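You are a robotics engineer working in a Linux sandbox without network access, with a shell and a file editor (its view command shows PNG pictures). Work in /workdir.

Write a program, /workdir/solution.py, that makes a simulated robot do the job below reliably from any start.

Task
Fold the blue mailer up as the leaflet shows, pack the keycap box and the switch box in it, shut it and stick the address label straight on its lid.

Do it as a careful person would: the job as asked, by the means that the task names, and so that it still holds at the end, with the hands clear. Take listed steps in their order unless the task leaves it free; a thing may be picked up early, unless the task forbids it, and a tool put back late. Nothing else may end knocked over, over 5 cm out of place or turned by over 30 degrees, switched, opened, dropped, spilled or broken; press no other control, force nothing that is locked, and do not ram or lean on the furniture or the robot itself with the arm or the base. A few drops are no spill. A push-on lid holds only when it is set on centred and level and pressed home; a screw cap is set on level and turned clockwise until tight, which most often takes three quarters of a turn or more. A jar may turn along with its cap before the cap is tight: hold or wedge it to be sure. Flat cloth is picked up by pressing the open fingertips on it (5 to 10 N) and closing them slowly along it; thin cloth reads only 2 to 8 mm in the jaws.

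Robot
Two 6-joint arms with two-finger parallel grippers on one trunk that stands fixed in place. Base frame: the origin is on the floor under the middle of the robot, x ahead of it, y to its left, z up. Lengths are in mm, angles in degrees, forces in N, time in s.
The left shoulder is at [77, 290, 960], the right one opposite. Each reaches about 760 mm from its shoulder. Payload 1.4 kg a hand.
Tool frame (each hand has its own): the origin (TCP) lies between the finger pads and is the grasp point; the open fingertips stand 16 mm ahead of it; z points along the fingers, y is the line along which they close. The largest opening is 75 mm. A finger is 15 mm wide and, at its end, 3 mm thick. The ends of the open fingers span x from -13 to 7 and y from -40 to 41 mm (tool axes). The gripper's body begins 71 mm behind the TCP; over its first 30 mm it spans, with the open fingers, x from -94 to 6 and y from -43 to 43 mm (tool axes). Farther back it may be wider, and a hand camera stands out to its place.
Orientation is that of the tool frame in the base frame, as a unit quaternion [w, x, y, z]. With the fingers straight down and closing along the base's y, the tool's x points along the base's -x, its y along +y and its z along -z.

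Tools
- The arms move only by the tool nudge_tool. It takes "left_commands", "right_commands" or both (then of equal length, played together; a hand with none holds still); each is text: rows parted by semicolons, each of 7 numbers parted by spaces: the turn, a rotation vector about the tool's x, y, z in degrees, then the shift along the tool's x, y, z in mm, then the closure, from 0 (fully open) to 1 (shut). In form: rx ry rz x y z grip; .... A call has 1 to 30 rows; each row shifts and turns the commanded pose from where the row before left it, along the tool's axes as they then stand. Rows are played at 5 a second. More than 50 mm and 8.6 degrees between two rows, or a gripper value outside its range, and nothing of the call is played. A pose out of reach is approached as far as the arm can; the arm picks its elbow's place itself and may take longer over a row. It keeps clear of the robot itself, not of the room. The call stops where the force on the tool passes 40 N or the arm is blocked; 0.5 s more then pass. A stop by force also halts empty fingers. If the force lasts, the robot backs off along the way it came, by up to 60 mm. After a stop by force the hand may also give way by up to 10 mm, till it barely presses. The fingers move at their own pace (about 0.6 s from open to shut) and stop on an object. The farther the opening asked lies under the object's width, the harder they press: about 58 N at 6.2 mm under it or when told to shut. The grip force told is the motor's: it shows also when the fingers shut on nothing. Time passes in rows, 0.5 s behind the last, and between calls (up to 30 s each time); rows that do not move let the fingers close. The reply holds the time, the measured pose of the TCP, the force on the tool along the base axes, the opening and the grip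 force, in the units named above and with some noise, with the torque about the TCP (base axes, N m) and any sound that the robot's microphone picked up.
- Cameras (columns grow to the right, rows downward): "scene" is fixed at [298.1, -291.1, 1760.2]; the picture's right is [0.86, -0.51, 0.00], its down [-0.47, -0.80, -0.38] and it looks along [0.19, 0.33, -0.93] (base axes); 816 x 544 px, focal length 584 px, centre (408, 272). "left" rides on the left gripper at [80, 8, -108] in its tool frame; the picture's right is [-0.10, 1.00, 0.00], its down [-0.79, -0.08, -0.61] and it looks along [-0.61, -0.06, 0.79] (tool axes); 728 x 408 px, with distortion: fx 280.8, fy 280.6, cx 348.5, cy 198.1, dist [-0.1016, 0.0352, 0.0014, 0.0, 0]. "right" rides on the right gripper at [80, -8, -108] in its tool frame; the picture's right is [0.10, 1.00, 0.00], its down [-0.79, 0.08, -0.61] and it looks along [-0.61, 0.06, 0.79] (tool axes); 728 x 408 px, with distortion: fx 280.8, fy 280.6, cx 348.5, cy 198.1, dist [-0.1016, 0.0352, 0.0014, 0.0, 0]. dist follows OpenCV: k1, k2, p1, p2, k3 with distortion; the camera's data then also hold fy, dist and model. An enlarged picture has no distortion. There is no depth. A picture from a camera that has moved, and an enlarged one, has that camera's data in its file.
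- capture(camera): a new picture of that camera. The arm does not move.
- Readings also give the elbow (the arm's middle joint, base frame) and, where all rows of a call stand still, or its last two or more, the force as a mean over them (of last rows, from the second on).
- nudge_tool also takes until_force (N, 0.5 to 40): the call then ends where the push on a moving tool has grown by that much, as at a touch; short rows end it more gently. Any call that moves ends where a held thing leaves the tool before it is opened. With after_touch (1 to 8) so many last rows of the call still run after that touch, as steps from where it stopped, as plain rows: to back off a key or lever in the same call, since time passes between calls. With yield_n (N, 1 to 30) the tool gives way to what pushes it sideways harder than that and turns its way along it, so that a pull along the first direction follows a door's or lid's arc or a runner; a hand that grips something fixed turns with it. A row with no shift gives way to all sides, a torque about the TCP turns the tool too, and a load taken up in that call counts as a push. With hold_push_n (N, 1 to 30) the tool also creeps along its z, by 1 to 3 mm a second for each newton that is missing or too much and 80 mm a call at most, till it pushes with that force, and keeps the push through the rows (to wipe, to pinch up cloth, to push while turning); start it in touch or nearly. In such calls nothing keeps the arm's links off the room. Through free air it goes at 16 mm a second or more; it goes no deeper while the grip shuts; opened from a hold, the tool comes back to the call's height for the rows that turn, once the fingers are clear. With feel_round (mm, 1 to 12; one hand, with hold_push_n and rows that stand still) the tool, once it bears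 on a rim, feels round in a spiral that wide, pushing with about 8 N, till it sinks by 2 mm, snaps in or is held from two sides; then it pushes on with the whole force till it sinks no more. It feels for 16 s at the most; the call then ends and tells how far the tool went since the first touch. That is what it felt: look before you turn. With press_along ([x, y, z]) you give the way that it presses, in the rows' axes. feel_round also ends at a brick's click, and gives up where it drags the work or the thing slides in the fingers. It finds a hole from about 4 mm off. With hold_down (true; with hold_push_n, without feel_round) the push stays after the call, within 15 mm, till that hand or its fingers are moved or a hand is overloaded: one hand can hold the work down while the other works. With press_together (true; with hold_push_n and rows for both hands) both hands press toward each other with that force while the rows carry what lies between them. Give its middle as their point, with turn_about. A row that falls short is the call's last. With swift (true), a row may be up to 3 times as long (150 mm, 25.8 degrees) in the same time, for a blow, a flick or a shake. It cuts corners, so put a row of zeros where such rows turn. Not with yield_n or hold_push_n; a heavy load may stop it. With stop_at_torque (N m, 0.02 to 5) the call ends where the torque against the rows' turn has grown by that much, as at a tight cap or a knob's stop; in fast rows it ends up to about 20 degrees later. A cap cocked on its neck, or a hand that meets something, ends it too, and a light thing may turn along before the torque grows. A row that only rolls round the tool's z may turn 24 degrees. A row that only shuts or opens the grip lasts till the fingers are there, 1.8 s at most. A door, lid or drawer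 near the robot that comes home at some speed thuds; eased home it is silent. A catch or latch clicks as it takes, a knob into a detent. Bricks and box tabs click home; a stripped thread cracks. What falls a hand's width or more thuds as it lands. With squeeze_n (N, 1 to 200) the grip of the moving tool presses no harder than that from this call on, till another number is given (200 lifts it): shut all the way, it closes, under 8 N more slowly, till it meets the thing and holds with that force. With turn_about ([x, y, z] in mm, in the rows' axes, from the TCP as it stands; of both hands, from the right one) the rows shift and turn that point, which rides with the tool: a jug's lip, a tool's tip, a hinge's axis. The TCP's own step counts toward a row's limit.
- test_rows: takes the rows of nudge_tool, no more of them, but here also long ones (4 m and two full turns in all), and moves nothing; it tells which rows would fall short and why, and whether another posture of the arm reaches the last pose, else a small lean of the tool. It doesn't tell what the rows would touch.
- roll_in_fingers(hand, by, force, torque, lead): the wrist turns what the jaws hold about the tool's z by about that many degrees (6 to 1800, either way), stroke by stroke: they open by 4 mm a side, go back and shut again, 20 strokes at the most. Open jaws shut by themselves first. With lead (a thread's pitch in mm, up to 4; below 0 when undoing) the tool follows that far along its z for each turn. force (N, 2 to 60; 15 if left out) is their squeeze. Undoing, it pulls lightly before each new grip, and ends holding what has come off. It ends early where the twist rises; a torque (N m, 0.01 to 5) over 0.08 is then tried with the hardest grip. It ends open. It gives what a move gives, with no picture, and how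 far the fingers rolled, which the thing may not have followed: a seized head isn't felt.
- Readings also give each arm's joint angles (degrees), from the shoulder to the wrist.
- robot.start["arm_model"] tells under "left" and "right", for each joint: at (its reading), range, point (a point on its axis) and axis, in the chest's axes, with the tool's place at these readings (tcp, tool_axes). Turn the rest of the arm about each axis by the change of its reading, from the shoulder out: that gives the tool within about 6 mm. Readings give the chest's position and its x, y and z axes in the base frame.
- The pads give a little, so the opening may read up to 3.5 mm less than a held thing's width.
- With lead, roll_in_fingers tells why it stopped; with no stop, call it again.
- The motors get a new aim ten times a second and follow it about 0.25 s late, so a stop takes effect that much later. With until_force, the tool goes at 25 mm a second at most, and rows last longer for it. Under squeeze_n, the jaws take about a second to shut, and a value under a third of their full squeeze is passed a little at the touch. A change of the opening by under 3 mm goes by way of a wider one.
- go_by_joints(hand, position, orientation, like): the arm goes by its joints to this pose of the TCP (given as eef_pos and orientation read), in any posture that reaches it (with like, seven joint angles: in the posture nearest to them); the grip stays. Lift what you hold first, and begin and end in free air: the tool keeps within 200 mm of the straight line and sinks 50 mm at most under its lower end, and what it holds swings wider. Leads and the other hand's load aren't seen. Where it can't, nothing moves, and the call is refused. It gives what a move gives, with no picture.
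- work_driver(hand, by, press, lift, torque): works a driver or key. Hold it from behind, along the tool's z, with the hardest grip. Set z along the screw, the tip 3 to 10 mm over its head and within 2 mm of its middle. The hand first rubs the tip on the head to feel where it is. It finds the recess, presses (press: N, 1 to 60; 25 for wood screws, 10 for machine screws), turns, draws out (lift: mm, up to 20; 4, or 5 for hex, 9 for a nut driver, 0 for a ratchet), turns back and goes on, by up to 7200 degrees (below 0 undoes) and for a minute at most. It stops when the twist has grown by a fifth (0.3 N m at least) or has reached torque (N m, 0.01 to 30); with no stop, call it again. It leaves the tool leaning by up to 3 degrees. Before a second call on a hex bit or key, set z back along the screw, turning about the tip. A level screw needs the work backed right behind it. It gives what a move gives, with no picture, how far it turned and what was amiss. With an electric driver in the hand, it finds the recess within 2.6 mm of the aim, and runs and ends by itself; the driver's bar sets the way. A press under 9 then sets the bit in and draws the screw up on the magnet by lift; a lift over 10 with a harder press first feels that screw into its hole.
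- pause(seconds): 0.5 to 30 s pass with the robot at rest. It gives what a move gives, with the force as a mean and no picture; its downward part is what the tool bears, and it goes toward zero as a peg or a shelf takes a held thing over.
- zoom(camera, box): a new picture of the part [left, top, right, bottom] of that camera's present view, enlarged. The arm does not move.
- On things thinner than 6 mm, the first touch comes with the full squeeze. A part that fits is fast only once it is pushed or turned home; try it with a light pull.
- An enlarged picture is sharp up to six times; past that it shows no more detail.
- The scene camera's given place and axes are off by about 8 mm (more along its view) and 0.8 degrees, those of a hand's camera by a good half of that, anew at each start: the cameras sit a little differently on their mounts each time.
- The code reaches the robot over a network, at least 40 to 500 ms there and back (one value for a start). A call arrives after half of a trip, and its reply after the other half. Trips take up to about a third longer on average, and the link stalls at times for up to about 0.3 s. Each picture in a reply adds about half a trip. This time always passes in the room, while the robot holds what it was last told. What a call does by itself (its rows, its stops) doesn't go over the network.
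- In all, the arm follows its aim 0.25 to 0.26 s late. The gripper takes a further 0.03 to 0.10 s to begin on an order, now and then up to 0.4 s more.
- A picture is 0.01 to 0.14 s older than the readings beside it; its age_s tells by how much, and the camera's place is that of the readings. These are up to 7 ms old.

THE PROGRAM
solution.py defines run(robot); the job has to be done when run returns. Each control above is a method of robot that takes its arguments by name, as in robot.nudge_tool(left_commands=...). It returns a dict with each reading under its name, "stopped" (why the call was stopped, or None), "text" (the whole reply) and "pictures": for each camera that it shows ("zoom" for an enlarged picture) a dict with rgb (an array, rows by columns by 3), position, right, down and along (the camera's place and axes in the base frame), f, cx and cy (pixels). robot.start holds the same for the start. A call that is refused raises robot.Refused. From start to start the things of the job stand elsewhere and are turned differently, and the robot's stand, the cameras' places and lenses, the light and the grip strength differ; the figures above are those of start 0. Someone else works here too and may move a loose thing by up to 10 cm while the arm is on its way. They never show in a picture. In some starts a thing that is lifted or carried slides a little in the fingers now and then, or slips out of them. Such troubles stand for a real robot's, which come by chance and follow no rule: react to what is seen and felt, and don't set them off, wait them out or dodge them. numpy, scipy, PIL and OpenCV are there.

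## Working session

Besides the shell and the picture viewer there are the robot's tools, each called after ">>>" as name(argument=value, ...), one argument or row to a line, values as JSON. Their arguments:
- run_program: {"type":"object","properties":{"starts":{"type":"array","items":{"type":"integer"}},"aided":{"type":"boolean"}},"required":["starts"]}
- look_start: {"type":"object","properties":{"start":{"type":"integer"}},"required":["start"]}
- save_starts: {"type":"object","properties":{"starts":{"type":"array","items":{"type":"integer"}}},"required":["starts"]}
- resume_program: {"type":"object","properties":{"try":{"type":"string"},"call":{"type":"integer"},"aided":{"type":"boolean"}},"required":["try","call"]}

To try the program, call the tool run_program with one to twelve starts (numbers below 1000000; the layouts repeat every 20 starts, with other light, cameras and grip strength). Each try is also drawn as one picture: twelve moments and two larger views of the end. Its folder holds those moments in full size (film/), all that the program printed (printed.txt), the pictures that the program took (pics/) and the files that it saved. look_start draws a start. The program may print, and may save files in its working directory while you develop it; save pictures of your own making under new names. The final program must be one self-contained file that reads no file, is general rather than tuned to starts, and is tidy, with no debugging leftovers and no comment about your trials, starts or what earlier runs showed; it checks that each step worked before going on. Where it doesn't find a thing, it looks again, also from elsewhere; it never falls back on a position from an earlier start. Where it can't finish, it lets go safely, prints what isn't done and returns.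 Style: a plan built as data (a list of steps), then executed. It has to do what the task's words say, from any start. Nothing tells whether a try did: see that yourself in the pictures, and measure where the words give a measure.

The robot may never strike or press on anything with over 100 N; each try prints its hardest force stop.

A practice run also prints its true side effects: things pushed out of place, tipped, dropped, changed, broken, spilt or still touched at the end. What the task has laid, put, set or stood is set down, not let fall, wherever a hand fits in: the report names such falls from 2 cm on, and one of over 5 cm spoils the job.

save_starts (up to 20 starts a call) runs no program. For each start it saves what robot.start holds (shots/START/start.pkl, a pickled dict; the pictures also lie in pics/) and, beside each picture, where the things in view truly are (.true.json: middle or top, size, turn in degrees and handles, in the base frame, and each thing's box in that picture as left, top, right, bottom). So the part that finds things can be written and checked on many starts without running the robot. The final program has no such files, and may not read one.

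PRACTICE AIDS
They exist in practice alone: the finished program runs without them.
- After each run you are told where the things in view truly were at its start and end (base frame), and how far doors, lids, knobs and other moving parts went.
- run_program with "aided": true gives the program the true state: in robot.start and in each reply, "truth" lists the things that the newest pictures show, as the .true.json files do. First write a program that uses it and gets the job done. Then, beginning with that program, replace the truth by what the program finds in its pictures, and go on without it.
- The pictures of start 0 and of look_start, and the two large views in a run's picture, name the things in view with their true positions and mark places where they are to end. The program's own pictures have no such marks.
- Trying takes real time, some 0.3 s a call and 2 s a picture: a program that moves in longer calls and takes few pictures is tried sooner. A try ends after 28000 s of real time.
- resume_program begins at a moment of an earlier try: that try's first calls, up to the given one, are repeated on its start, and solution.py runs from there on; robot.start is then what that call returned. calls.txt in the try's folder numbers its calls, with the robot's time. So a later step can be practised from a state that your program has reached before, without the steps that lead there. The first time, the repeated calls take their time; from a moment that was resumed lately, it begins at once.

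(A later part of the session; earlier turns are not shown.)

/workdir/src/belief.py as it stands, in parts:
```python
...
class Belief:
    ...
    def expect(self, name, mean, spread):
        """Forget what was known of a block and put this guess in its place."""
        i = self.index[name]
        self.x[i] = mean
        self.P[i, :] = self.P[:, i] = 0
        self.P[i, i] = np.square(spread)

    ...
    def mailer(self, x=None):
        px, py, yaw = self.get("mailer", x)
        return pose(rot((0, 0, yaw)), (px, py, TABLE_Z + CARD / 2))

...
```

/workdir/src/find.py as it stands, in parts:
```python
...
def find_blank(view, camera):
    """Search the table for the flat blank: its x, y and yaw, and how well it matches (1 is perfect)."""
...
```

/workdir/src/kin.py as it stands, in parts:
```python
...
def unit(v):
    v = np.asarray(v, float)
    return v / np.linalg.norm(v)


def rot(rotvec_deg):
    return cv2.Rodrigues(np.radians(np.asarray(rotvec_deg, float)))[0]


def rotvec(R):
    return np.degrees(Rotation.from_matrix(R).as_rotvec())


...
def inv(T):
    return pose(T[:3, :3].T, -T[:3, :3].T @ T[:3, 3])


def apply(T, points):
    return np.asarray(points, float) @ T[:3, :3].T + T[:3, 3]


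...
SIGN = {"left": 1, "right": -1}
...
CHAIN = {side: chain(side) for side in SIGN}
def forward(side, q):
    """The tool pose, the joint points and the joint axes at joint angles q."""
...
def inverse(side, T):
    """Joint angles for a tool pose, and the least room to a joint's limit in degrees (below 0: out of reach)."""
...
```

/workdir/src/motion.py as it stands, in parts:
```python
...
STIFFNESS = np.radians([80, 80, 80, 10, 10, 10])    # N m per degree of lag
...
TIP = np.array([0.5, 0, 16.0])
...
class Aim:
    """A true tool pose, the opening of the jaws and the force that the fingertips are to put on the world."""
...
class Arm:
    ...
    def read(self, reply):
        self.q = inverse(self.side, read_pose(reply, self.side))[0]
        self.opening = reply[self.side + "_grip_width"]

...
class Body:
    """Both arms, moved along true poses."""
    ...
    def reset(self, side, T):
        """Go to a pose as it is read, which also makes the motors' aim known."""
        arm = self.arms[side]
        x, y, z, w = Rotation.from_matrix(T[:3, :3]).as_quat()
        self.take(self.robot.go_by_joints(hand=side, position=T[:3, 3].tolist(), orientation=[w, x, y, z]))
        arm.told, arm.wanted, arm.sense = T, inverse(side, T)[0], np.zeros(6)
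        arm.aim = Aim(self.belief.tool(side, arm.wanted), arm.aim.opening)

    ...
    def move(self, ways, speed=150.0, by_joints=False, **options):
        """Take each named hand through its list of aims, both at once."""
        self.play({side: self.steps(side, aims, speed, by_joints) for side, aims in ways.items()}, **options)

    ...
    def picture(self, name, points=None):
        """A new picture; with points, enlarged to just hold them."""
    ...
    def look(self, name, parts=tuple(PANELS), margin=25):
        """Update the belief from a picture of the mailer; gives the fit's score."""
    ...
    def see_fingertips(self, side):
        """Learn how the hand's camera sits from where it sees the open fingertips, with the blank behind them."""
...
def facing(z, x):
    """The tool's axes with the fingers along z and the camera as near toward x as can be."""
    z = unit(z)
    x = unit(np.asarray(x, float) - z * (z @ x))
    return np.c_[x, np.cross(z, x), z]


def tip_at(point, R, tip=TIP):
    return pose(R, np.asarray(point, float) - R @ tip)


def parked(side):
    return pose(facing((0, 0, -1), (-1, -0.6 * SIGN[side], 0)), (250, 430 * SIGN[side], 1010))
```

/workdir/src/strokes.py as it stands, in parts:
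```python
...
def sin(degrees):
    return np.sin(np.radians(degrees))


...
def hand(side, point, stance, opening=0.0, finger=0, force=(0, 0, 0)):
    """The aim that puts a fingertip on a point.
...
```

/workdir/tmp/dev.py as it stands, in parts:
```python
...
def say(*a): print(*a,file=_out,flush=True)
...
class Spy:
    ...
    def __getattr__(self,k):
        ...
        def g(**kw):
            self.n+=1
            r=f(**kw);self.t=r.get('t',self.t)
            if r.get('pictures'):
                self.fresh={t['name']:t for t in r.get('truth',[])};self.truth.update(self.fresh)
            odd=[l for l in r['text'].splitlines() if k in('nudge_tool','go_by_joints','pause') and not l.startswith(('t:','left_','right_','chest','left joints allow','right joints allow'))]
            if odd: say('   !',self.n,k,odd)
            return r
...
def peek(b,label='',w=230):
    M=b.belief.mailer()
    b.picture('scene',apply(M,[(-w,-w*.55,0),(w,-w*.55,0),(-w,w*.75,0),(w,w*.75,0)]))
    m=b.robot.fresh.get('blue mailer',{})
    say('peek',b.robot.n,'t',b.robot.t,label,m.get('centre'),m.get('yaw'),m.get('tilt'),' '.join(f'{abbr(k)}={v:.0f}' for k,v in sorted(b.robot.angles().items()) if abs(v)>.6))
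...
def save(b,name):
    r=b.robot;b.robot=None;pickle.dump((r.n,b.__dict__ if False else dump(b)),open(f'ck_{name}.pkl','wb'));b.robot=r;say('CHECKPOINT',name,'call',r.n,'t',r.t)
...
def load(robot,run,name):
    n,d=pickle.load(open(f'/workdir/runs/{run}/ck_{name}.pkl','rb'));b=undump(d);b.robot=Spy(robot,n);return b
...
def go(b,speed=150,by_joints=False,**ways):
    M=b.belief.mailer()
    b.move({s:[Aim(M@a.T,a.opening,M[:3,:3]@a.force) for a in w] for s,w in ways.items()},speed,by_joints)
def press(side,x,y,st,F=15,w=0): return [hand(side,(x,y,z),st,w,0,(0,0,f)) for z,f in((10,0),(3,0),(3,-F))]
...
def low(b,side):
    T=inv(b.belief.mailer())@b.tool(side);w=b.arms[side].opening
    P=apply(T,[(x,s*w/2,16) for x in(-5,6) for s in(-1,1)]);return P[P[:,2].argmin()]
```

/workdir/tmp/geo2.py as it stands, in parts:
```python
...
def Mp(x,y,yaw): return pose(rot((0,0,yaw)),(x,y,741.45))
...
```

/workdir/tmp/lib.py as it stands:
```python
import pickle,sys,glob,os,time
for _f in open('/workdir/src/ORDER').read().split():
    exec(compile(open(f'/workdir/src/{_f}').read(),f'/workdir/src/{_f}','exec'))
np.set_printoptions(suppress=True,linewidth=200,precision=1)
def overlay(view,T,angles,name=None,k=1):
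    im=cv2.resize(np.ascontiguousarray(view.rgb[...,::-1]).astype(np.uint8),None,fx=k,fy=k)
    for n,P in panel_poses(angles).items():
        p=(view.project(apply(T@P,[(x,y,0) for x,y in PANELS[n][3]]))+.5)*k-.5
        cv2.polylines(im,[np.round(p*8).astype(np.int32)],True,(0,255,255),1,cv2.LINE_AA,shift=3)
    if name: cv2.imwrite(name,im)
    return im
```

View /workdir/tmp/a.png

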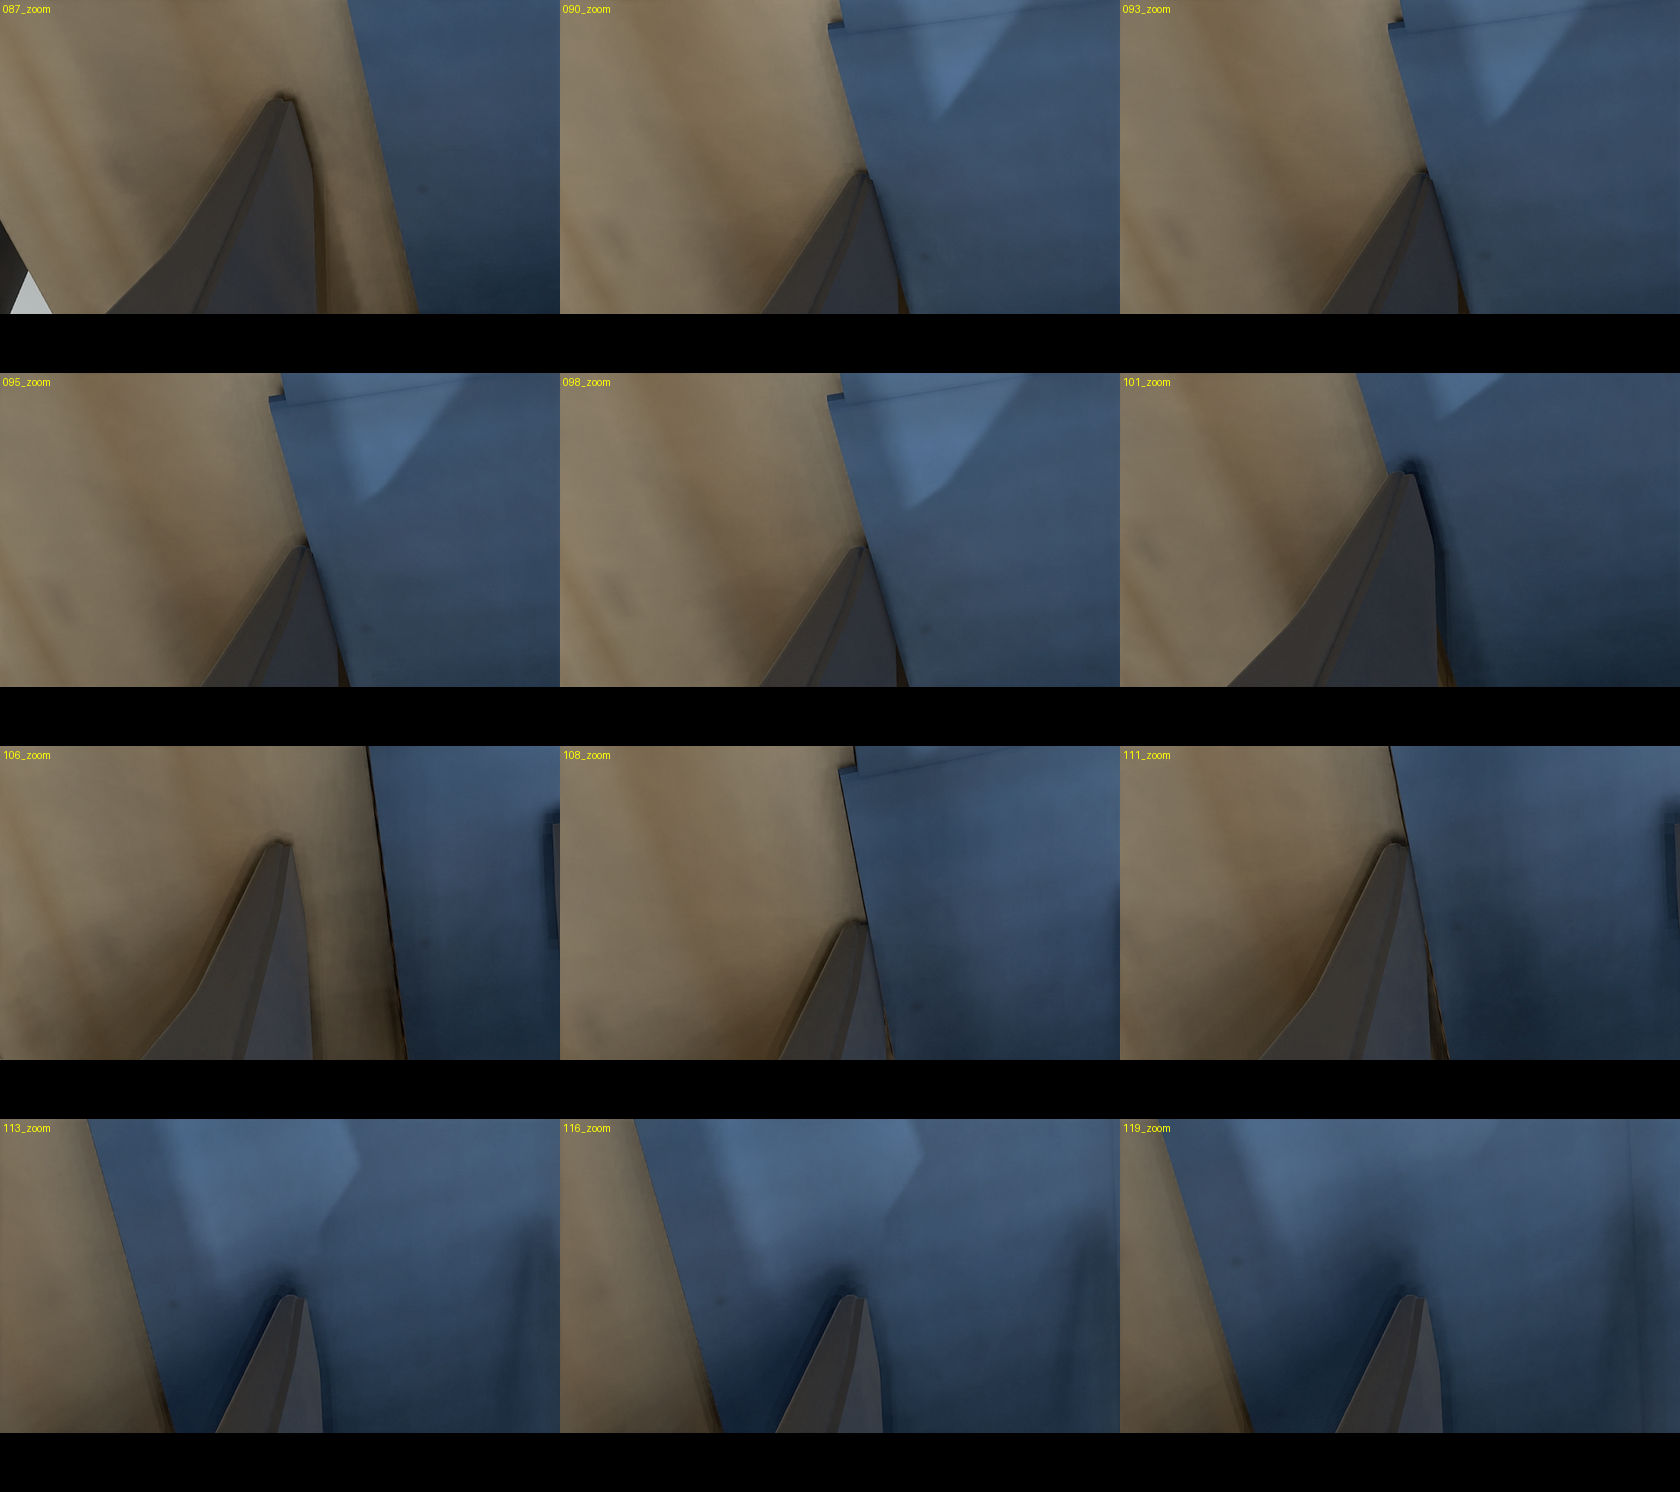

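```bash
cd /workdir && cat >> tmp/dev.py <<'EOF'
def calibrate(robot):
    b=Body(Spy(robot));B=b.belief
    for s in SIGN: b.reset(s,parked(s))
    v=b.picture('scene');m,sc=find_blank(v,v.told)
    B.expect('mailer',m,(8,8,3));b.look('scene')
    M=B.mailer()
    for s in SIGN:
        foot=CHAIN[s][0][0]
        for k,(h,lean,side,roll) in enumerate([(50,25,0,0),(110,10,0,-70),(100,15,0,70),(70,45,0,0),(80,15,30,20),(80,15,-30,-20)]):
            p=apply(M,(0,10,h));out=unit((p-foot)*(1,1,0));ac=np.cross((0,0,1),out)
            z=unit(np.tan(np.radians(lean))*out+np.tan(np.radians(side))*ac-(0,0,1))
            Rr=facing(z,-out)@rot((0,0,roll))
            if k==0:
                ray=Rr@unit((-75,0,124));p=apply(M,(0,20,0))-ray*h/-ray[2]
            b.move({s:[Aim(tip_at(p,Rr),75)]},350,True)
            if k==0: b.see_fingertips(s)
            b.look(s)
        b.move({s:[Aim(parked(s),0)]},350,True)
    save(b,'cal');return b
EOF
cat > tmp/e9.py <<'EOF'

def run(robot):
    b=calibrate(robot);B=b.belief;M=B.mailer()
    hs=(70,0,35)
    go(b,350,True,right=[hand(R,(30,0,30),hs)],left=[hand(L,(45,-115,30),(70,-30,0),30,-1)])
    go(b,80,right=press(R,30,0,hs,22));save(b,'h')
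    for t,az,w,D,P in[(10,90,30,4,8),(25,90,30,4,8),(40,90,30,5,8),(52,90,30,6,8),(62,90,30,6,8),(62,90,30,3,4),(55,60,30,4,6),(55,90,0,5,8)]:
      F=lambda r,z,d=0,p=0:hand(L,(45,-50.5-r,z+3*sin(t)),(az,-t,0),w,-1,(0,p,-d))
      try:
        go(b,250,left=[F(63,12)]);o=[]
        for a in([F(63,1),F(63,-1.5,1),F(56.5,-1.5,2,2),F(56.5,-1.5,D,P)],[F(56.5,2,0,P)],[F(56.3,5,0,P)],[F(56,8,0,P)],[F(55.5,11,0,P)]):
            go(b,40,left=a);o.append(low(b,L)[1:])
        say(t,az,w,D,P,*o);peek(b,w=150);o=[]
        go(b,200,left=[F(56,12),F(70,20)])
      except Trouble as e: say(e)
EOF
./mk tmp/e9.py
```

```text
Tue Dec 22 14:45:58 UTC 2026
```

>>> run_program(
  starts=[0,12],
  aided=true,
)

```text
start 0: the program crashed; ended at 39 s after 34 calls; force stops 0; side effects: post box is still touched; picture: runs/019_start0/film.png
truly, at the start (base frame, mm): blue mailer middle [442.0, 79.0, 741.0], turned -122.0 degrees; keycap box middle [621.0, 276.0, 748.0], turned -135.0 degrees; blue mailer inside top [445.0, 77.0, 743.0], turned -122.0 degrees; switch box middle [464.0, -206.0, 748.0], turned -98.0 degrees; address label middle [580.0, -156.0, 815.0], turned -110.0 degrees; blue mailer front wall middle [375.0, 122.0, 741.0], turned to 0.0 degrees (shut 90.0, open 0.0); blue mailer right front ear middle [323.0, 38.0, 741.0], turned to -0.0 degrees (shut 90.0, open 0.0); blue mailer left front ear middle [429.0, 204.0, 741.0], turned to -0.0 degrees (shut 90.0, open 0.0); blue mailer right outer wall middle [383.0, -13.0, 741.0], turned to -0.0 degrees (shut 90.0, open 0.0); blue mailer left outer wall middle [500.0, 171.0, 741.0], turned to -0.0 degrees (shut 90.0, open 0.0); blue mailer right wall top middle [366.0, -39.0, 741.0], turned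 to -0.0 degrees (shut 90.0, open 0.0); blue mailer left wall top middle [517.0, 198.0, 741.0], turned to -0.0 degrees (shut 90.0, open 0.0); blue mailer right inner wall middle [349.0, -66.0, 741.0], turned to -0.0 degrees (shut 90.0, open 0.0); blue mailer back wall middle [508.0, 37.0, 741.0], turned to -0.0 degrees (shut 90.0, open 0.0); blue mailer left inner wall middle [534.0, 224.0, 741.0], turned to -0.0 degrees (shut 90.0, open 0.0); blue mailer right back ear middle [454.0, -46.0, 741.0], turned to 0.0 degrees (shut 90.0, open 0.0)
truly, at the end (base frame, mm): blue mailer middle [442.0, 79.0, 742.0], turned -122.0 degrees; keycap box middle [621.0, 276.0, 748.0], turned -135.0 degrees; blue mailer inside top [446.0, 76.0, 743.0], turned -122.0 degrees; switch box middle [464.0, -206.0, 748.0], turned -98.0 degrees; address label middle [580.0, -156.0, 815.0], turned -110.0 degrees; blue mailer front wall middle [376.0, 120.0, 742.0], turned to 0.0 degrees (shut 90.0, open 0.0); blue mailer right outer wall middle [384.0, -14.0, 742.0], turned to 0.0 degrees (shut 90.0, open 0.0); blue mailer left front ear middle [429.0, 204.0, 742.0], turned to 0.0 degrees (shut 90.0, open 0.0); blue mailer right front ear middle [324.0, 36.0, 742.0], turned to 0.0 degrees (shut 90.0, open 0.0); blue mailer back wall middle [509.0, 36.0, 742.0], turned to 0.0 degrees (shut 90.0, open 0.0); blue mailer right wall top middle [367.0, -41.0, 742.0], turned to -0.0 degrees (shut 90.0, open 0.0); blue mailer right back ear middle [455.0, -46.0, 742.0], turned to 0.0 degrees (shut 90.0, open 0.0); blue mailer right inner wall middle [351.0, -67.0, 742.0], turned to -0.0 degrees (shut 90.0, open 0.0); blue mailer left outer wall middle [500.0, 171.0, 742.0], turned to 0.0 degrees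 (shut 90.0, open 0.0); blue mailer left wall top middle [517.0, 198.0, 742.0], turned to -0.0 degrees (shut 90.0, open 0.0); blue mailer left back ear middle [561.0, 121.0, 742.0], turned to 0.0 degrees (shut 90.0, open 0.0)
truly, parts that move: blue mailer front wall turns from 90 (shut) to 0 (open) degrees: 0 at the start, 0 to 0 on the way, 0 at the end; blue mailer right front ear turns from 90 (shut) to 0 (open) degrees: -0 at the start, -0 to -0 on the way, 0 at the end; blue mailer left front ear turns from 90 (shut) to 0 (open) degrees: -0 at the start, -0 to -0 on the way, 0 at the end; blue mailer right outer wall turns from 90 (shut) to 0 (open) degrees: -0 at the start, -0 to -0 on the way, 0 at the end; blue mailer left outer wall turns from 90 (shut) to 0 (open) degrees: -0 at the start, -0 to -0 on the way, 0 at the end; blue mailer right wall top turns from 90 (shut) to 0 (open) degrees: -0 at the start, -0 to -0 on the way, -0 at the end; blue mailer left wall top turns from 90 (shut) to 0 (open) degrees: -0 at the start, -0 to -0 on the way, -0 at the end; blue mailer right inner wall turns from 90 (shut) to 0 (open) degrees: -0 at the start, -0 to -0 on the way, -0 at the end
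Traceback (most recent call last):
  File "solution.py", line 775, in run
    go(b,80,right=press(R,30,0,hs,22));save(b,'h')
    ~~^^^^^^^^^^^^^^^^^^^^^^^^^^^^^^^^
  File "solution.py", line 745, in go
    b.move({s:[Aim(M@a.T,a.opening,M[:3,:3]@a.force) for a in w] for s,w in ways.items()},speed,by_joints)
    ~~~~~~^^^^^^^^^^^^^^^^^^^^^^^^^^^^^^^^^^^^^^^^^^^^^^^^^^^^^^^^^^^^^^^^^^^^^^^^^^^^^^^^^^^^^^^^^^^^^^^^
  File "solution.py", line 596, in move
    self.play({side: self.steps(side, aims, speed, by_joints) for side, aims in ways.items()}, **options)
    ~~~~~~~~~^^^^^^^^^^^^^^^^^^^^^^^^^^^^^^^^^^^^^^^^^^^^^^^^^^^^^^^^^^^^^^^^^^^^^^^^^^^^^^^^^^^^^^^^^^^^
  File "solution.py", line 592, in play
    raise Trouble(f"the arm was stopped ({reply['stopped'] or 'out of reach'})")
<run_path>.Trouble: the arm was stopped (stopped in row 8 (right hand): the arm was blocked (hand on something outside); the commanded pose is now the measured one)

start 12: the program crashed; ended at 45 s after 34 calls; force stops 0; side effects: post box is still touched; picture: runs/019_start12/film.png
truly, at the start (base frame, mm): blue mailer middle [474.0, 69.0, 741.0], turned -104.0 degrees; keycap box middle [702.0, 215.0, 748.0], turned -111.0 degrees; blue mailer inside top [478.0, 68.0, 743.0], turned -104.0 degrees; switch box middle [477.0, -209.0, 748.0], turned 69.0 degrees; address label middle [623.0, -270.0, 815.0], turned -67.0 degrees; blue mailer right inner wall middle [432.0, -97.0, 741.0], turned to -0.0 degrees (shut 90.0, open 0.0); blue mailer right wall top middle [440.0, -67.0, 741.0], turned to -0.0 degrees (shut 90.0, open 0.0); blue mailer right outer wall middle [447.0, -37.0, 741.0], turned to -0.0 degrees (shut 90.0, open 0.0); blue mailer right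 front ear middle [375.0, -8.0, 741.0], turned to -0.0 degrees (shut 90.0, open 0.0); blue mailer right back ear middle [525.0, -46.0, 741.0], turned to 0.0 degrees (shut 90.0, open 0.0); blue mailer front wall middle [398.0, 89.0, 741.0], turned to 0.0 degrees (shut 90.0, open 0.0); blue mailer left front ear middle [424.0, 184.0, 741.0], turned to -0.0 degrees (shut 90.0, open 0.0); blue mailer right lid wing middle [604.0, -56.0, 741.0], turned to 0.0 degrees (shut 90.0, open 0.0); label feeder middle [663.0, -253.0, 777.0], turned -67.0 degrees; blue mailer back wall middle [551.0, 50.0, 741.0], turned to -0.0 degrees (shut 90.0, open 0.0); blue mailer left outer wall middle [501.0, 175.0, 741.0], turned to -0.0 degrees (shut 90.0, open 0.0)
truly, at the end (base frame, mm): blue mailer middle [476.0, 65.0, 741.0], turned -102.0 degrees; keycap box middle [702.0, 215.0, 748.0], turned -111.0 degrees; blue mailer inside top [480.0, 64.0, 743.0], turned -102.0 degrees; switch box middle [477.0, -209.0, 748.0], turned 69.0 degrees; address label middle [623.0, -270.0, 815.0], turned -67.0 degrees; blue mailer left front ear middle [421.0, 178.0, 742.0], turned to 0.0 degrees (shut 90.0, open 0.0); blue mailer right outer wall middle [454.0, -42.0, 742.0], turned to 0.0 degrees (shut 90.0, open 0.0); blue mailer front wall middle [399.0, 81.0, 742.0], turned to 0.0 degrees (shut 90.0, open 0.0); blue mailer right front ear middle [380.0, -16.0, 742.0], turned to 0.2 degrees (shut 90.0, open 0.0); blue mailer back wall middle [554.0, 48.0, 742.0], turned to 0.0 degrees (shut 90.0, open 0.0); blue mailer right wall top middle [447.0, -73.0, 742.0], turned to 0.0 degrees (shut 90.0, open 0.0); blue mailer right back ear middle [532.0, -48.0, 742.0], turned to 0.2 degrees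 (shut 90.0, open 0.0); blue mailer left outer wall middle [499.0, 171.0, 742.0], turned to 0.0 degrees (shut 90.0, open 0.0); blue mailer right inner wall middle [441.0, -103.0, 742.0], turned to 0.0 degrees (shut 90.0, open 0.0); blue mailer left wall top middle [505.0, 203.0, 742.0], turned to 0.0 degrees (shut 90.0, open 0.0); blue mailer left back ear middle [573.0, 145.0, 742.0], turned to 0.0 degrees (shut 90.0, open 0.0)
truly, parts that move: blue mailer right inner wall turns from 90 (shut) to 0 (open) degrees: -0 at the start, -0 to -0 on the way, 0 at the end; blue mailer right wall top turns from 90 (shut) to 0 (open) degrees: -0 at the start, -0 to -0 on the way, 0 at the end; blue mailer right outer wall turns from 90 (shut) to 0 (open) degrees: -0 at the start, -0 to -0 on the way, 0 at the end; blue mailer right front ear turns from 90 (shut) to 0 (open) degrees: -0 at the start, -0 to 0.2 on the way, 0.2 at the end; blue mailer right back ear turns from 90 (shut) to 0 (open) degrees: 0 at the start, 0 to 0.2 on the way, 0.2 at the end; blue mailer front wall turns from 90 (shut) to 0 (open) degrees: 0 at the start, 0 to 0.1 on the way, 0 at the end; blue mailer left front ear turns from 90 (shut) to 0 (open) degrees: -0 at the start, -0 to -0 on the way, 0 at the end; blue mailer right lid wing turns from 90 (shut) to 0 (open) degrees: 0 at the start, 0 to 0.1 on the way, 0.1 at the end
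Traceback (most recent call last):
  File "solution.py", line 775, in run
    go(b,80,right=press(R,30,0,hs,22));save(b,'h')
    ~~^^^^^^^^^^^^^^^^^^^^^^^^^^^^^^^^
  File "solution.py", line 745, in go
    b.move({s:[Aim(M@a.T,a.opening,M[:3,:3]@a.force) for a in w] for s,w in ways.items()},speed,by_joints)
    ~~~~~~^^^^^^^^^^^^^^^^^^^^^^^^^^^^^^^^^^^^^^^^^^^^^^^^^^^^^^^^^^^^^^^^^^^^^^^^^^^^^^^^^^^^^^^^^^^^^^^^
  File "solution.py", line 596, in move
    self.play({side: self.steps(side, aims, speed, by_joints) for side, aims in ways.items()}, **options)
    ~~~~~~~~~^^^^^^^^^^^^^^^^^^^^^^^^^^^^^^^^^^^^^^^^^^^^^^^^^^^^^^^^^^^^^^^^^^^^^^^^^^^^^^^^^^^^^^^^^^^^
  File "solution.py", line 592, in play
    raise Trouble(f"the arm was stopped ({reply['stopped'] or 'out of reach'})")
<run_path>.Trouble: the arm was stopped (stopped in row 8 (right hand): the arm was blocked (hand on something outside); the commanded pose is now the measured one)
```

```bash
cd /workdir; cat runs/019*/log.txt | cut -c1-150
```

```text
CHECKPOINT cal call 32 t 33.5
   ! 34 nudge_tool ['stops so far: 1', 'stopped in row 8 (right hand): the arm was blocked (hand on something outside); the commanded pose is now the 
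CHECKPOINT cal call 32 t 39.4
   ! 34 nudge_tool ['stops so far: 1', 'stopped in row 8 (right hand): the arm was blocked (hand on something outside); the commanded pose is now the 
```

```bash
cd /workdir && cat > tmp/a8.py <<'EOF'
exec(open('/workdir/tmp/geo2.py').read())
def lead(side,T,F):
    q=inverse(side,T)[0];T,at,al=forward(side,q);d=np.cross(al,apply(T,TIP)-at)@F/1000/STIFFNESS
    D=inv(T)@forward(side,q+d)[0];print(d,np.linalg.norm(D[:3,3]).round(),np.linalg.norm(rotvec(D[:3,:3])).round())
for M in(Mp(442,79,-122),Mp(474,69,-104)):
    for F in(17.6,22): lead('right',M@hand('right',(30,0,0),(70,0,35)).T,np.array((0,0,-F)))
lead('right',Mp(354,58,-93)@hand('right',(50,0,0),(70,0,40)).T,np.array((0,0,-15)))
EOF
python3 tmp/a8.py; tail -3 runs/019_start12/calls.txt | cut -c1-600
```

```text
[ 0.   6.2  3.8 11.1 -0.7 -0. ] 123.0 21.0
[ 0.   7.7  4.7 13.8 -0.9 -0. ] 153.0 26.0
[ 0.   6.4  3.9 10.6  1.8 -0. ] 126.0 21.0
[ 0.   8.   4.8 13.3  2.3 -0. ] 156.0 26.0
[ 0.   4.3  2.8 10.3  2.4 -0. ] 95.0 18.0
32 39.4 s nudge_tool
33 41.8 s nudge_tool
34 44.7 s nudge_tool
```

```bash
cd /workdir && cat > tmp/e9.py <<'EOF'

def run(robot):
    b=load(robot,'019_start12','cal');B=b.belief;M=B.mailer()
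    hs=(70,5,22)
    go(b,350,True,right=[hand(R,(50,20,30),hs)],left=[hand(L,(30,-115,30),(70,-30,0),30,-1)])
    go(b,80,right=press(R,50,20,hs,14));save(b,'h')
    H=lambda p:hand(R,(50,20,3),hs,force=(0,-p,-14))
    for t,az,w,D,P in[(25,90,30,4,8),(40,90,30,6,8),(52,90,30,6,8),(62,90,30,6,8),(62,90,30,3,4),(55,60,30,4,6),(55,90,0,6,8),(10,90,30,4,8)]:
      F=lambda r,z,d=0,p=0:hand(L,(30,-50.5-r,z+3*sin(t)),(az,-t,0),w,-1,(0,p,-d))
      try:
        go(b,250,left=[F(63,12)]);o=[]
        go(b,40,left=[F(63,1),F(63,-1.5,1),F(56.5,-1.5,2,2)]);o.append(low(b,L)[1:])
        go(b,40,left=[F(56.5,-1.5,D,P)],right=[H(P*.6)]);o.append(low(b,L)[1:])
        for a in([F(56.5,2,0,P)],[F(56.3,5,0,P)],[F(56,8,0,P)],[F(55.5,11,0,P)]):
            go(b,40,left=a);o.append(low(b,L)[1:])
        say(t,az,w,D,P,*o);peek(b,w=150);o=[]
        go(b,200,left=[F(56,12),F(70,20)],right=[H(0)])
      except Trouble as e: say(e)
EOF
./mk tmp/e9.py
```

```text
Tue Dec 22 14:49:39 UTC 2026
```

>>> resume_program(
  try="019_start12",
  call=32,
  aided=true,
)

```text
start 12: the program ran to its end; ended at 89 s after 40 calls; force stops 1, the hardest at 40 N; side effects: post box is still touched; picture: runs/020_start12/film.png
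truly, at the start (base frame, mm): blue mailer middle [474.0, 69.0, 741.0], turned -104.0 degrees; keycap box middle [702.0, 215.0, 748.0], turned -111.0 degrees; blue mailer inside top [478.0, 68.0, 743.0], turned -104.0 degrees; switch box middle [477.0, -209.0, 748.0], turned 69.0 degrees; address label middle [623.0, -270.0, 815.0], turned -67.0 degrees; blue mailer right inner wall middle [432.0, -97.0, 741.0], turned to -0.0 degrees (shut 90.0, open 0.0); blue mailer right wall top middle [440.0, -67.0, 741.0], turned to -0.0 degrees (shut 90.0, open 0.0); blue mailer right outer wall middle [447.0, -37.0, 741.0], turned to -0.0 degrees (shut 90.0, open 0.0); blue mailer right front ear middle [375.0, -8.0, 741.0], turned to -0.0 degrees (shut 90.0, open 0.0); blue mailer right back ear middle [525.0, -46.0, 741.0], turned to 0.0 degrees (shut 90.0, open 0.0); blue mailer front wall middle [398.0, 89.0, 741.0], turned to 0.0 degrees (shut 90.0, open 0.0); blue mailer left front ear middle [424.0, 184.0, 741.0], turned to -0.0 degrees (shut 90.0, open 0.0); blue mailer right lid wing middle [604.0, -56.0, 741.0], turned to 0.0 degrees (shut 90.0, open 0.0); label feeder middle [663.0, -253.0, 777.0], turned -67.0 degrees; blue mailer back wall middle [551.0, 50.0, 741.0], turned to -0.0 degrees (shut 90.0, open 0.0); blue mailer left outer wall middle [501.0, 175.0, 741.0], turned to -0.0 degrees (shut 90.0, open 0.0)
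truly, at the end (base frame, mm): blue mailer middle [475.0, 62.0, 741.0], turned -103.0 degrees; keycap box middle [702.0, 215.0, 748.0], turned -111.0 degrees; blue mailer inside top [479.0, 61.0, 743.0], turned -103.0 degrees; switch box middle [477.0, -209.0, 748.0], turned 69.0 degrees; address label middle [623.0, -270.0, 815.0], turned -67.0 degrees; blue mailer front wall middle [398.0, 80.0, 742.0], turned to 0.3 degrees (shut 90.0, open 0.0); blue mailer right outer wall middle [449.0, -44.0, 741.0], turned to 0.0 degrees (shut 90.0, open 0.0); blue mailer left front ear middle [422.0, 176.0, 742.0], turned to 0.0 degrees (shut 90.0, open 0.0); blue mailer right back ear middle [527.0, -52.0, 742.0], turned to 0.2 degrees (shut 90.0, open 0.0); blue mailer back wall middle [552.0, 43.0, 741.0], turned to 0.0 degrees (shut 90.0, open 0.0); blue mailer right wall top middle [442.0, -75.0, 742.0], turned to 0.0 degrees (shut 90.0, open 0.0); blue mailer right front ear middle [376.0, -16.0, 742.0], turned to 0.2 degrees (shut 90.0, open 0.0); blue mailer right inner wall middle [435.0, -105.0, 742.0], turned to 0.0 degrees (shut 90.0, open 0.0); blue mailer left outer wall middle [500.0, 168.0, 742.0], turned to 0.0 degrees (shut 90.0, open 0.0); blue mailer left wall top middle [508.0, 199.0, 742.0], turned to 0.0 degrees (shut 90.0, open 0.0); blue mailer right lid wing middle [606.0, -62.0, 742.0], turned to 0.1 degrees (shut 90.0, open 0.0)
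truly, parts that move: blue mailer right inner wall turns from 90 (shut) to 0 (open) degrees: -0 at the start, -0 to -0 on the way, 0 at the end; blue mailer right wall top turns from 90 (shut) to 0 (open) degrees: -0 at the start, -0 to -0 on the way, 0 at the end; blue mailer right outer wall turns from 90 (shut) to 0 (open) degrees: -0 at the start, -0 to 0.1 on the way, 0 at the end; blue mailer right front ear turns from 90 (shut) to 0 (open) degrees: -0 at the start, -0 to 0.2 on the way, 0.2 at the end; blue mailer right back ear turns from 90 (shut) to 0 (open) degrees: 0 at the start, 0 to 0.2 on the way, 0.2 at the end; blue mailer front wall turns from 90 (shut) to 0 (open) degrees: 0 at the start, 0 to 6.9 on the way, 0.3 at the end; blue mailer left front ear turns from 90 (shut) to 0 (open) degrees: -0 at the start, -0 to -0 on the way, 0 at the end; blue mailer right lid wing turns from 90 (shut) to 0 (open) degrees: 0 at the start, 0 to 0.1 on the way, 0.1 at the end
```

```bash
cd /workdir && ./last 8 4 400
```

```text
runs/020_start12
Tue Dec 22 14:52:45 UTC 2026
CHECKPOINT h call 34 t 43.8
25 90 30 4 8 [-116.1   -0.9] [-75.9  12.9] [-59.1  26. ] [-56.8  31.3] [-55.   36.3] [-54.   37.5]
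peek 42 t 51.8  [475.0, 64.0, 741.0] -102.0 0 
   ! 46 nudge_tool ['stops so far: 1, the hardest at 40 N', 'stopped in row 2 (left hand): the force on the tool passed its limit at 40 N (the readings are from after the stop); the commanded pose is now the measured one
the arm was stopped (stopped in row 2 (left hand): the force on the tool passed its limit at 40 N (the readings are from after the stop); the commanded pose is now the measured one)
   ! 47 nudge_tool ['stops so far: 1, the hardest at 40 N']
   ! 48 nudge_tool ['stops so far: 1, the hardest at 40 N']
   ! 49 nudge_tool ['stops so far: 1, the hardest at 40 N']
   ! 50 nudge_tool ['stops so far: 1, the hardest at 40 N']
   ! 51 nudge_tool ['stops so far: 1, the hardest at 40 N']
   ! 52 nudge_tool ['stops so far: 1, the hardest at 40 N']
   ! 53 nudge_tool ['stops so far: 1, the hardest at 40 N']
52 90 30 6 8 [-111.    2.] [-105.6    2.3] [-103.4    5.8] [-102.8    7.9] [-102.    10.5] [-101.7   11.9]
peek 54 t 66.0  [475.0, 62.0, 741.0] -103.0 0 front=7
   ! 55 nudge_tool ['stops so far: 1, the hardest at 40 N']
   ! 56 nudge_tool ['stops so far: 1, the hardest at 40 N']
   ! 57 nudge_tool ["left hand out of reach, approached as far as the arm can: row 1 (row 1: the arm would meet the robot's body; short by 8.0 mm and 1.0 degrees)", 'stops so far: 1, the hardest at 40 N']
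the arm was stopped (out of reach)
   ! 58 nudge_tool ['stops so far: 1, the hardest at 40 N']
   ! 59 nudge_tool ["left hand out of reach, approached as far as the arm can: row 1 (row 1: the arm would meet the robot's body; short by 6.0 mm and 0.0 degrees)", 'stops so far: 1, the hardest at 40 N']
the arm was stopped (out of reach)
   ! 60 nudge_tool ['stops so far: 1, the hardest at 40 N']
   ! 61 nudge_tool ['stops so far: 1, the hardest at 40 N']
   ! 62 nudge_tool ['stops so far: 1, the hardest at 40 N']
   ! 63 nudge_tool ['stops so far: 1, the hardest at 40 N']
   ! 64 nudge_tool ['stops so far: 1, the hardest at 40 N']
   ! 65 nudge_tool ['stops so far: 1, the hardest at 40 N']
   ! 66 nudge_tool ['stops so far: 1, the hardest at 40 N']
55 60 30 4 6 [-108.8    1.8] [-105.2    1.6] [-104.5    3.9] [-104.6    6.1] [-104.4    8.3] [-102.1   14.5]
peek 67 t 80.0  [475.0, 62.0, 741.0] -103.0 0 
   ! 68 nudge_tool ['stops so far: 1, the hardest at 40 N']
   ! 69 nudge_tool ['stops so far: 1, the hardest at 40 N']
   ! 70 nudge_tool ["left hand out of reach, approached as far as the arm can: row 1 (row 1: the arm would meet the robot's body; short by 3.0 mm and 0.0 degrees)", 'stops so far: 1, the hardest at 40 N']
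the arm was stopped (out of reach)
   ! 71 nudge_tool ['stops so far: 1, the hardest at 40 N']
   ! 72 nudge_tool ['left hand out of reach, approached as far as the arm can: row 4 (row 4: the arm would meet the other arm; short by 13.0 mm and 2.0 degrees)', 'stops so far: 1, the hardest at 40 N']
the arm was stopped (out of reach)
```

```bash
cd /workdir && sed -i "s/'left joints allow','right joints allow'/'left joints allow','right joints allow','stops so far'/" tmp/dev.py && cat > tmp/e9.py <<'EOF'

def run(robot):
    b=load(robot,'015_start10','h');B=b.belief;M=B.mailer()
    hs=(40,15,15)
    go(b,150,right=[hand(R,(50,0,3),(70,0,40)),hand(R,(50,0,20),(70,0,40)),hand(R,(100,10,20),hs)])
    go(b,80,right=press(R,100,10,hs,14));save(b,'h')
    for t,w,D,P,Q in[(4,70,1.5,3.5,1.5),(4,70,1.5,3.5,2.5),(4,70,1.5,4,4),(4,70,2,6,6),(10,30,1.5,3.5,2.5),(10,30,1.5,4,4)]:
      F=lambda r,z,d=0,p=0:hand(L,(25,-48.5-r,z),(90,-t,0),w,-1,(0,p,-d))
      try:
        go(b,250,left=[F(62,12)]);o=[]
        for a in([F(62,1),F(62,-2,1),F(56.5,-2,1,2),F(56.5,-2,D,P)],[F(56.5,-2,D,Q),F(56.5,2,0,Q)],[F(56.2,6,0,Q)],[F(55.5,10,0,Q)]):
            go(b,40,left=a);o.append(low(b,L)[1:])
        say(t,w,D,P,Q,*o,inverse(L,b.arms[L].told)[0]-b.arms[L].q);peek(b,w=150);o=[]
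        go(b,200,left=[F(56,12),F(70,20)])
      except Trouble as e: say(e)
EOF
./mk tmp/e9.py
```

```text
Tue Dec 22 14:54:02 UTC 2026
```

>>> resume_program(
  try="015_start10",
  call=62,
  aided=true,
)

```text
start 10: the program ran to its end; ended at 157 s after 44 calls; force stops 0; side effects: post box right side is still touched; picture: runs/021_start10/film.png
truly, at the start (base frame, mm): blue mailer middle [302.0, 50.0, 741.0], turned -88.0 degrees; keycap box middle [575.0, 260.0, 748.0], turned -105.0 degrees; blue mailer inside top [306.0, 50.0, 743.0], turned -88.0 degrees; switch box middle [386.0, -183.0, 748.0], turned -41.0 degrees; address label middle [466.0, -133.0, 815.0], turned -86.0 degrees; blue mailer left back ear middle [377.0, 151.0, 741.0], turned to 0.0 degrees (shut 90.0, open 0.0); blue mailer left wall top middle [298.0, 191.0, 741.0], turned to -0.0 degrees (shut 90.0, open 0.0); blue mailer left outer wall middle [299.0, 159.0, 741.0], turned to -0.0 degrees (shut 90.0, open 0.0); blue mailer left inner wall middle [297.0, 222.0, 741.0], turned to -0.0 degrees (shut 90.0, open 0.0); blue mailer right inner wall middle [307.0, -121.0, 741.0], turned to -0.0 degrees (shut 90.0, open 0.0); blue mailer right wall top middle [306.0, -90.0, 741.0], turned to -0.0 degrees (shut 90.0, open 0.0); label feeder middle [509.0, -130.0, 777.0], turned -86.0 degrees; blue mailer left lid wing middle [456.0, 145.0, 741.0], turned to 0.0 degrees (shut 90.0, open 0.0); blue mailer right outer wall middle [305.0, -59.0, 741.0], turned to -0.0 degrees (shut 90.0, open 0.0); blue mailer right back ear middle [383.0, -46.0, 741.0], turned to 0.0 degrees (shut 90.0, open 0.0); blue mailer left front ear middle [222.0, 147.0, 741.0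], turned to -0.0 degrees (shut 90.0, open 0.0)
truly, at the end (base frame, mm): blue mailer middle [351.0, 59.0, 741.0], turned -94.0 degrees; keycap box middle [575.0, 260.0, 748.0], turned -105.0 degrees; blue mailer inside top [355.0, 59.0, 743.0], turned -94.0 degrees; switch box middle [386.0, -183.0, 748.0], turned -41.0 degrees; address label middle [466.0, -133.0, 815.0], turned -86.0 degrees; blue mailer right outer wall middle [345.0, -50.0, 741.0], turned to -0.0 degrees (shut 90.0, open 0.0); blue mailer right wall top middle [343.0, -81.0, 741.0], turned to 0.4 degrees (shut 90.0, open 0.0); blue mailer front wall middle [273.0, 64.0, 742.0], turned to 1.0 degrees (shut 90.0, open 0.0); blue mailer right inner wall middle [341.0, -112.0, 742.0], turned to -0.0 degrees (shut 90.0, open 0.0); blue mailer right back ear middle [423.0, -44.0, 742.0], turned to 1.3 degrees (shut 90.0, open 0.0); blue mailer right front ear middle [268.0, -35.0, 743.0], turned to 1.4 degrees (shut 90.0, open 0.0); blue mailer left front ear middle [280.0, 163.0, 742.0], turned to 0.2 degrees (shut 90.0, open 0.0); blue mailer back wall middle [430.0, 54.0, 742.0], turned to 0.0 degrees (shut 90.0, open 0.0); blue mailer left outer wall middle [358.0, 168.0, 742.0], turned to 0.0 degrees (shut 90.0, open 0.0); blue mailer right lid wing middle [502.0, -40.0, 742.0], turned to 0.4 degrees (shut 90.0, open 0.0); blue mailer left wall top middle [360.0, 200.0, 742.0], turned to 0.0 degrees (shut 90.0, open 0.0)
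truly, parts that move: blue mailer left back ear turns from 90 (shut) to 0 (open) degrees: 0 at the start, 0 to 0 on the way, 0 at the end; blue mailer left wall top turns from 90 (shut) to 0 (open) degrees: -0 at the start, -0 to -0 on the way, 0 at the end; blue mailer left outer wall turns from 90 (shut) to 0 (open) degrees: -0 at the start, -0.1 to 0.2 on the way, 0 at the end; blue mailer left inner wall turns from 90 (shut) to 0 (open) degrees: -0 at the start, -0 to -0 on the way, -0 at the end; blue mailer right inner wall turns from 90 (shut) to 0 (open) degrees: -0 at the start, -0 to -0 on the way, -0 at the end; blue mailer right wall top turns from 90 (shut) to 0 (open) degrees: -0 at the start, -0.1 to 0.4 on the way, 0.4 at the end; blue mailer left lid wing turns from 90 (shut) to 0 (open) degrees: 0 at the start, 0 to 0 on the way, 0 at the end; blue mailer right outer wall turns from 90 (shut) to 0 (open) degrees: -0 at the start, -0 to 3.3 on the way, -0 at the end
```

```bash
cd /workdir && ./last 8 4 400
```

```text
runs/021_start10
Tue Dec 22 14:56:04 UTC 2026
CHECKPOINT h call 64 t 106.8
4 70 1.5 3.5 1.5 [-103.6   -2.1] [-104.1    0.2] [-104.7    4.2] [-104.2    7.9] [-0.3 -0.9 -1.3 -0.4  0.5 -0.5]
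peek 70 t 113.4  [351.0, 59.0, 742.0] -93.0 0 front=1 RBE=1 RFE=1 RW=1
4 70 1.5 3.5 2.5 [-103.6   -2.3] [-103.5    0.1] [-103.5    3.3] [-103.3    7. ] [-0.5 -1.4 -1.1 -1.4  1.3 -0.9]
peek 77 t 121.5  [351.0, 59.0, 746.0] -93.0 3 front=4 RBE=3 RFE=2 RO=3 RW=3
4 70 1.5 4 4 [-102.8   -1.8] [-102.8    0.4] [-102.6    4.1] [-102.7    8.2] [-0.8 -1.1 -1.6 -2.6  2.5 -1.2]
peek 84 t 129.7  [351.0, 59.0, 746.0] -93.0 3 front=5 RBE=3 RFE=3 RO=3 RW=3
4 70 2 6 6 [-102.1   -2.3] [-101.9   -0.7] [-101.7    3.7] [-101.7    7.2] [-0.9 -1.3 -2.4 -4.   3.8 -1.6]
peek 91 t 137.6  [351.0, 59.0, 745.0] -94.0 2 front=5 RBE=2 RFE=2 RO=2 RW=2
10 30 1.5 3.5 2.5 [-102.9   -1.9] [-103.     0.8] [-103.     4.3] [-102.6    8.2] [-0.5 -0.9 -1.5 -0.8  1.5 -0.7]
peek 98 t 146.3  [351.0, 59.0, 746.0] -94.0 3 front=4 RBE=3 RFE=3 RO=3 RW=2
10 30 1.5 4 4 [-102.6   -1.8] [-102.7    1.9] [-102.4    5.6] [-91.   15.9] [-0.4 -0.1 -0.8 -1.6  1.1 -0.9]
peek 105 t 154.7  [351.0, 59.0, 741.0] -94.0 0 front=1 RBE=1 RFE=1
```

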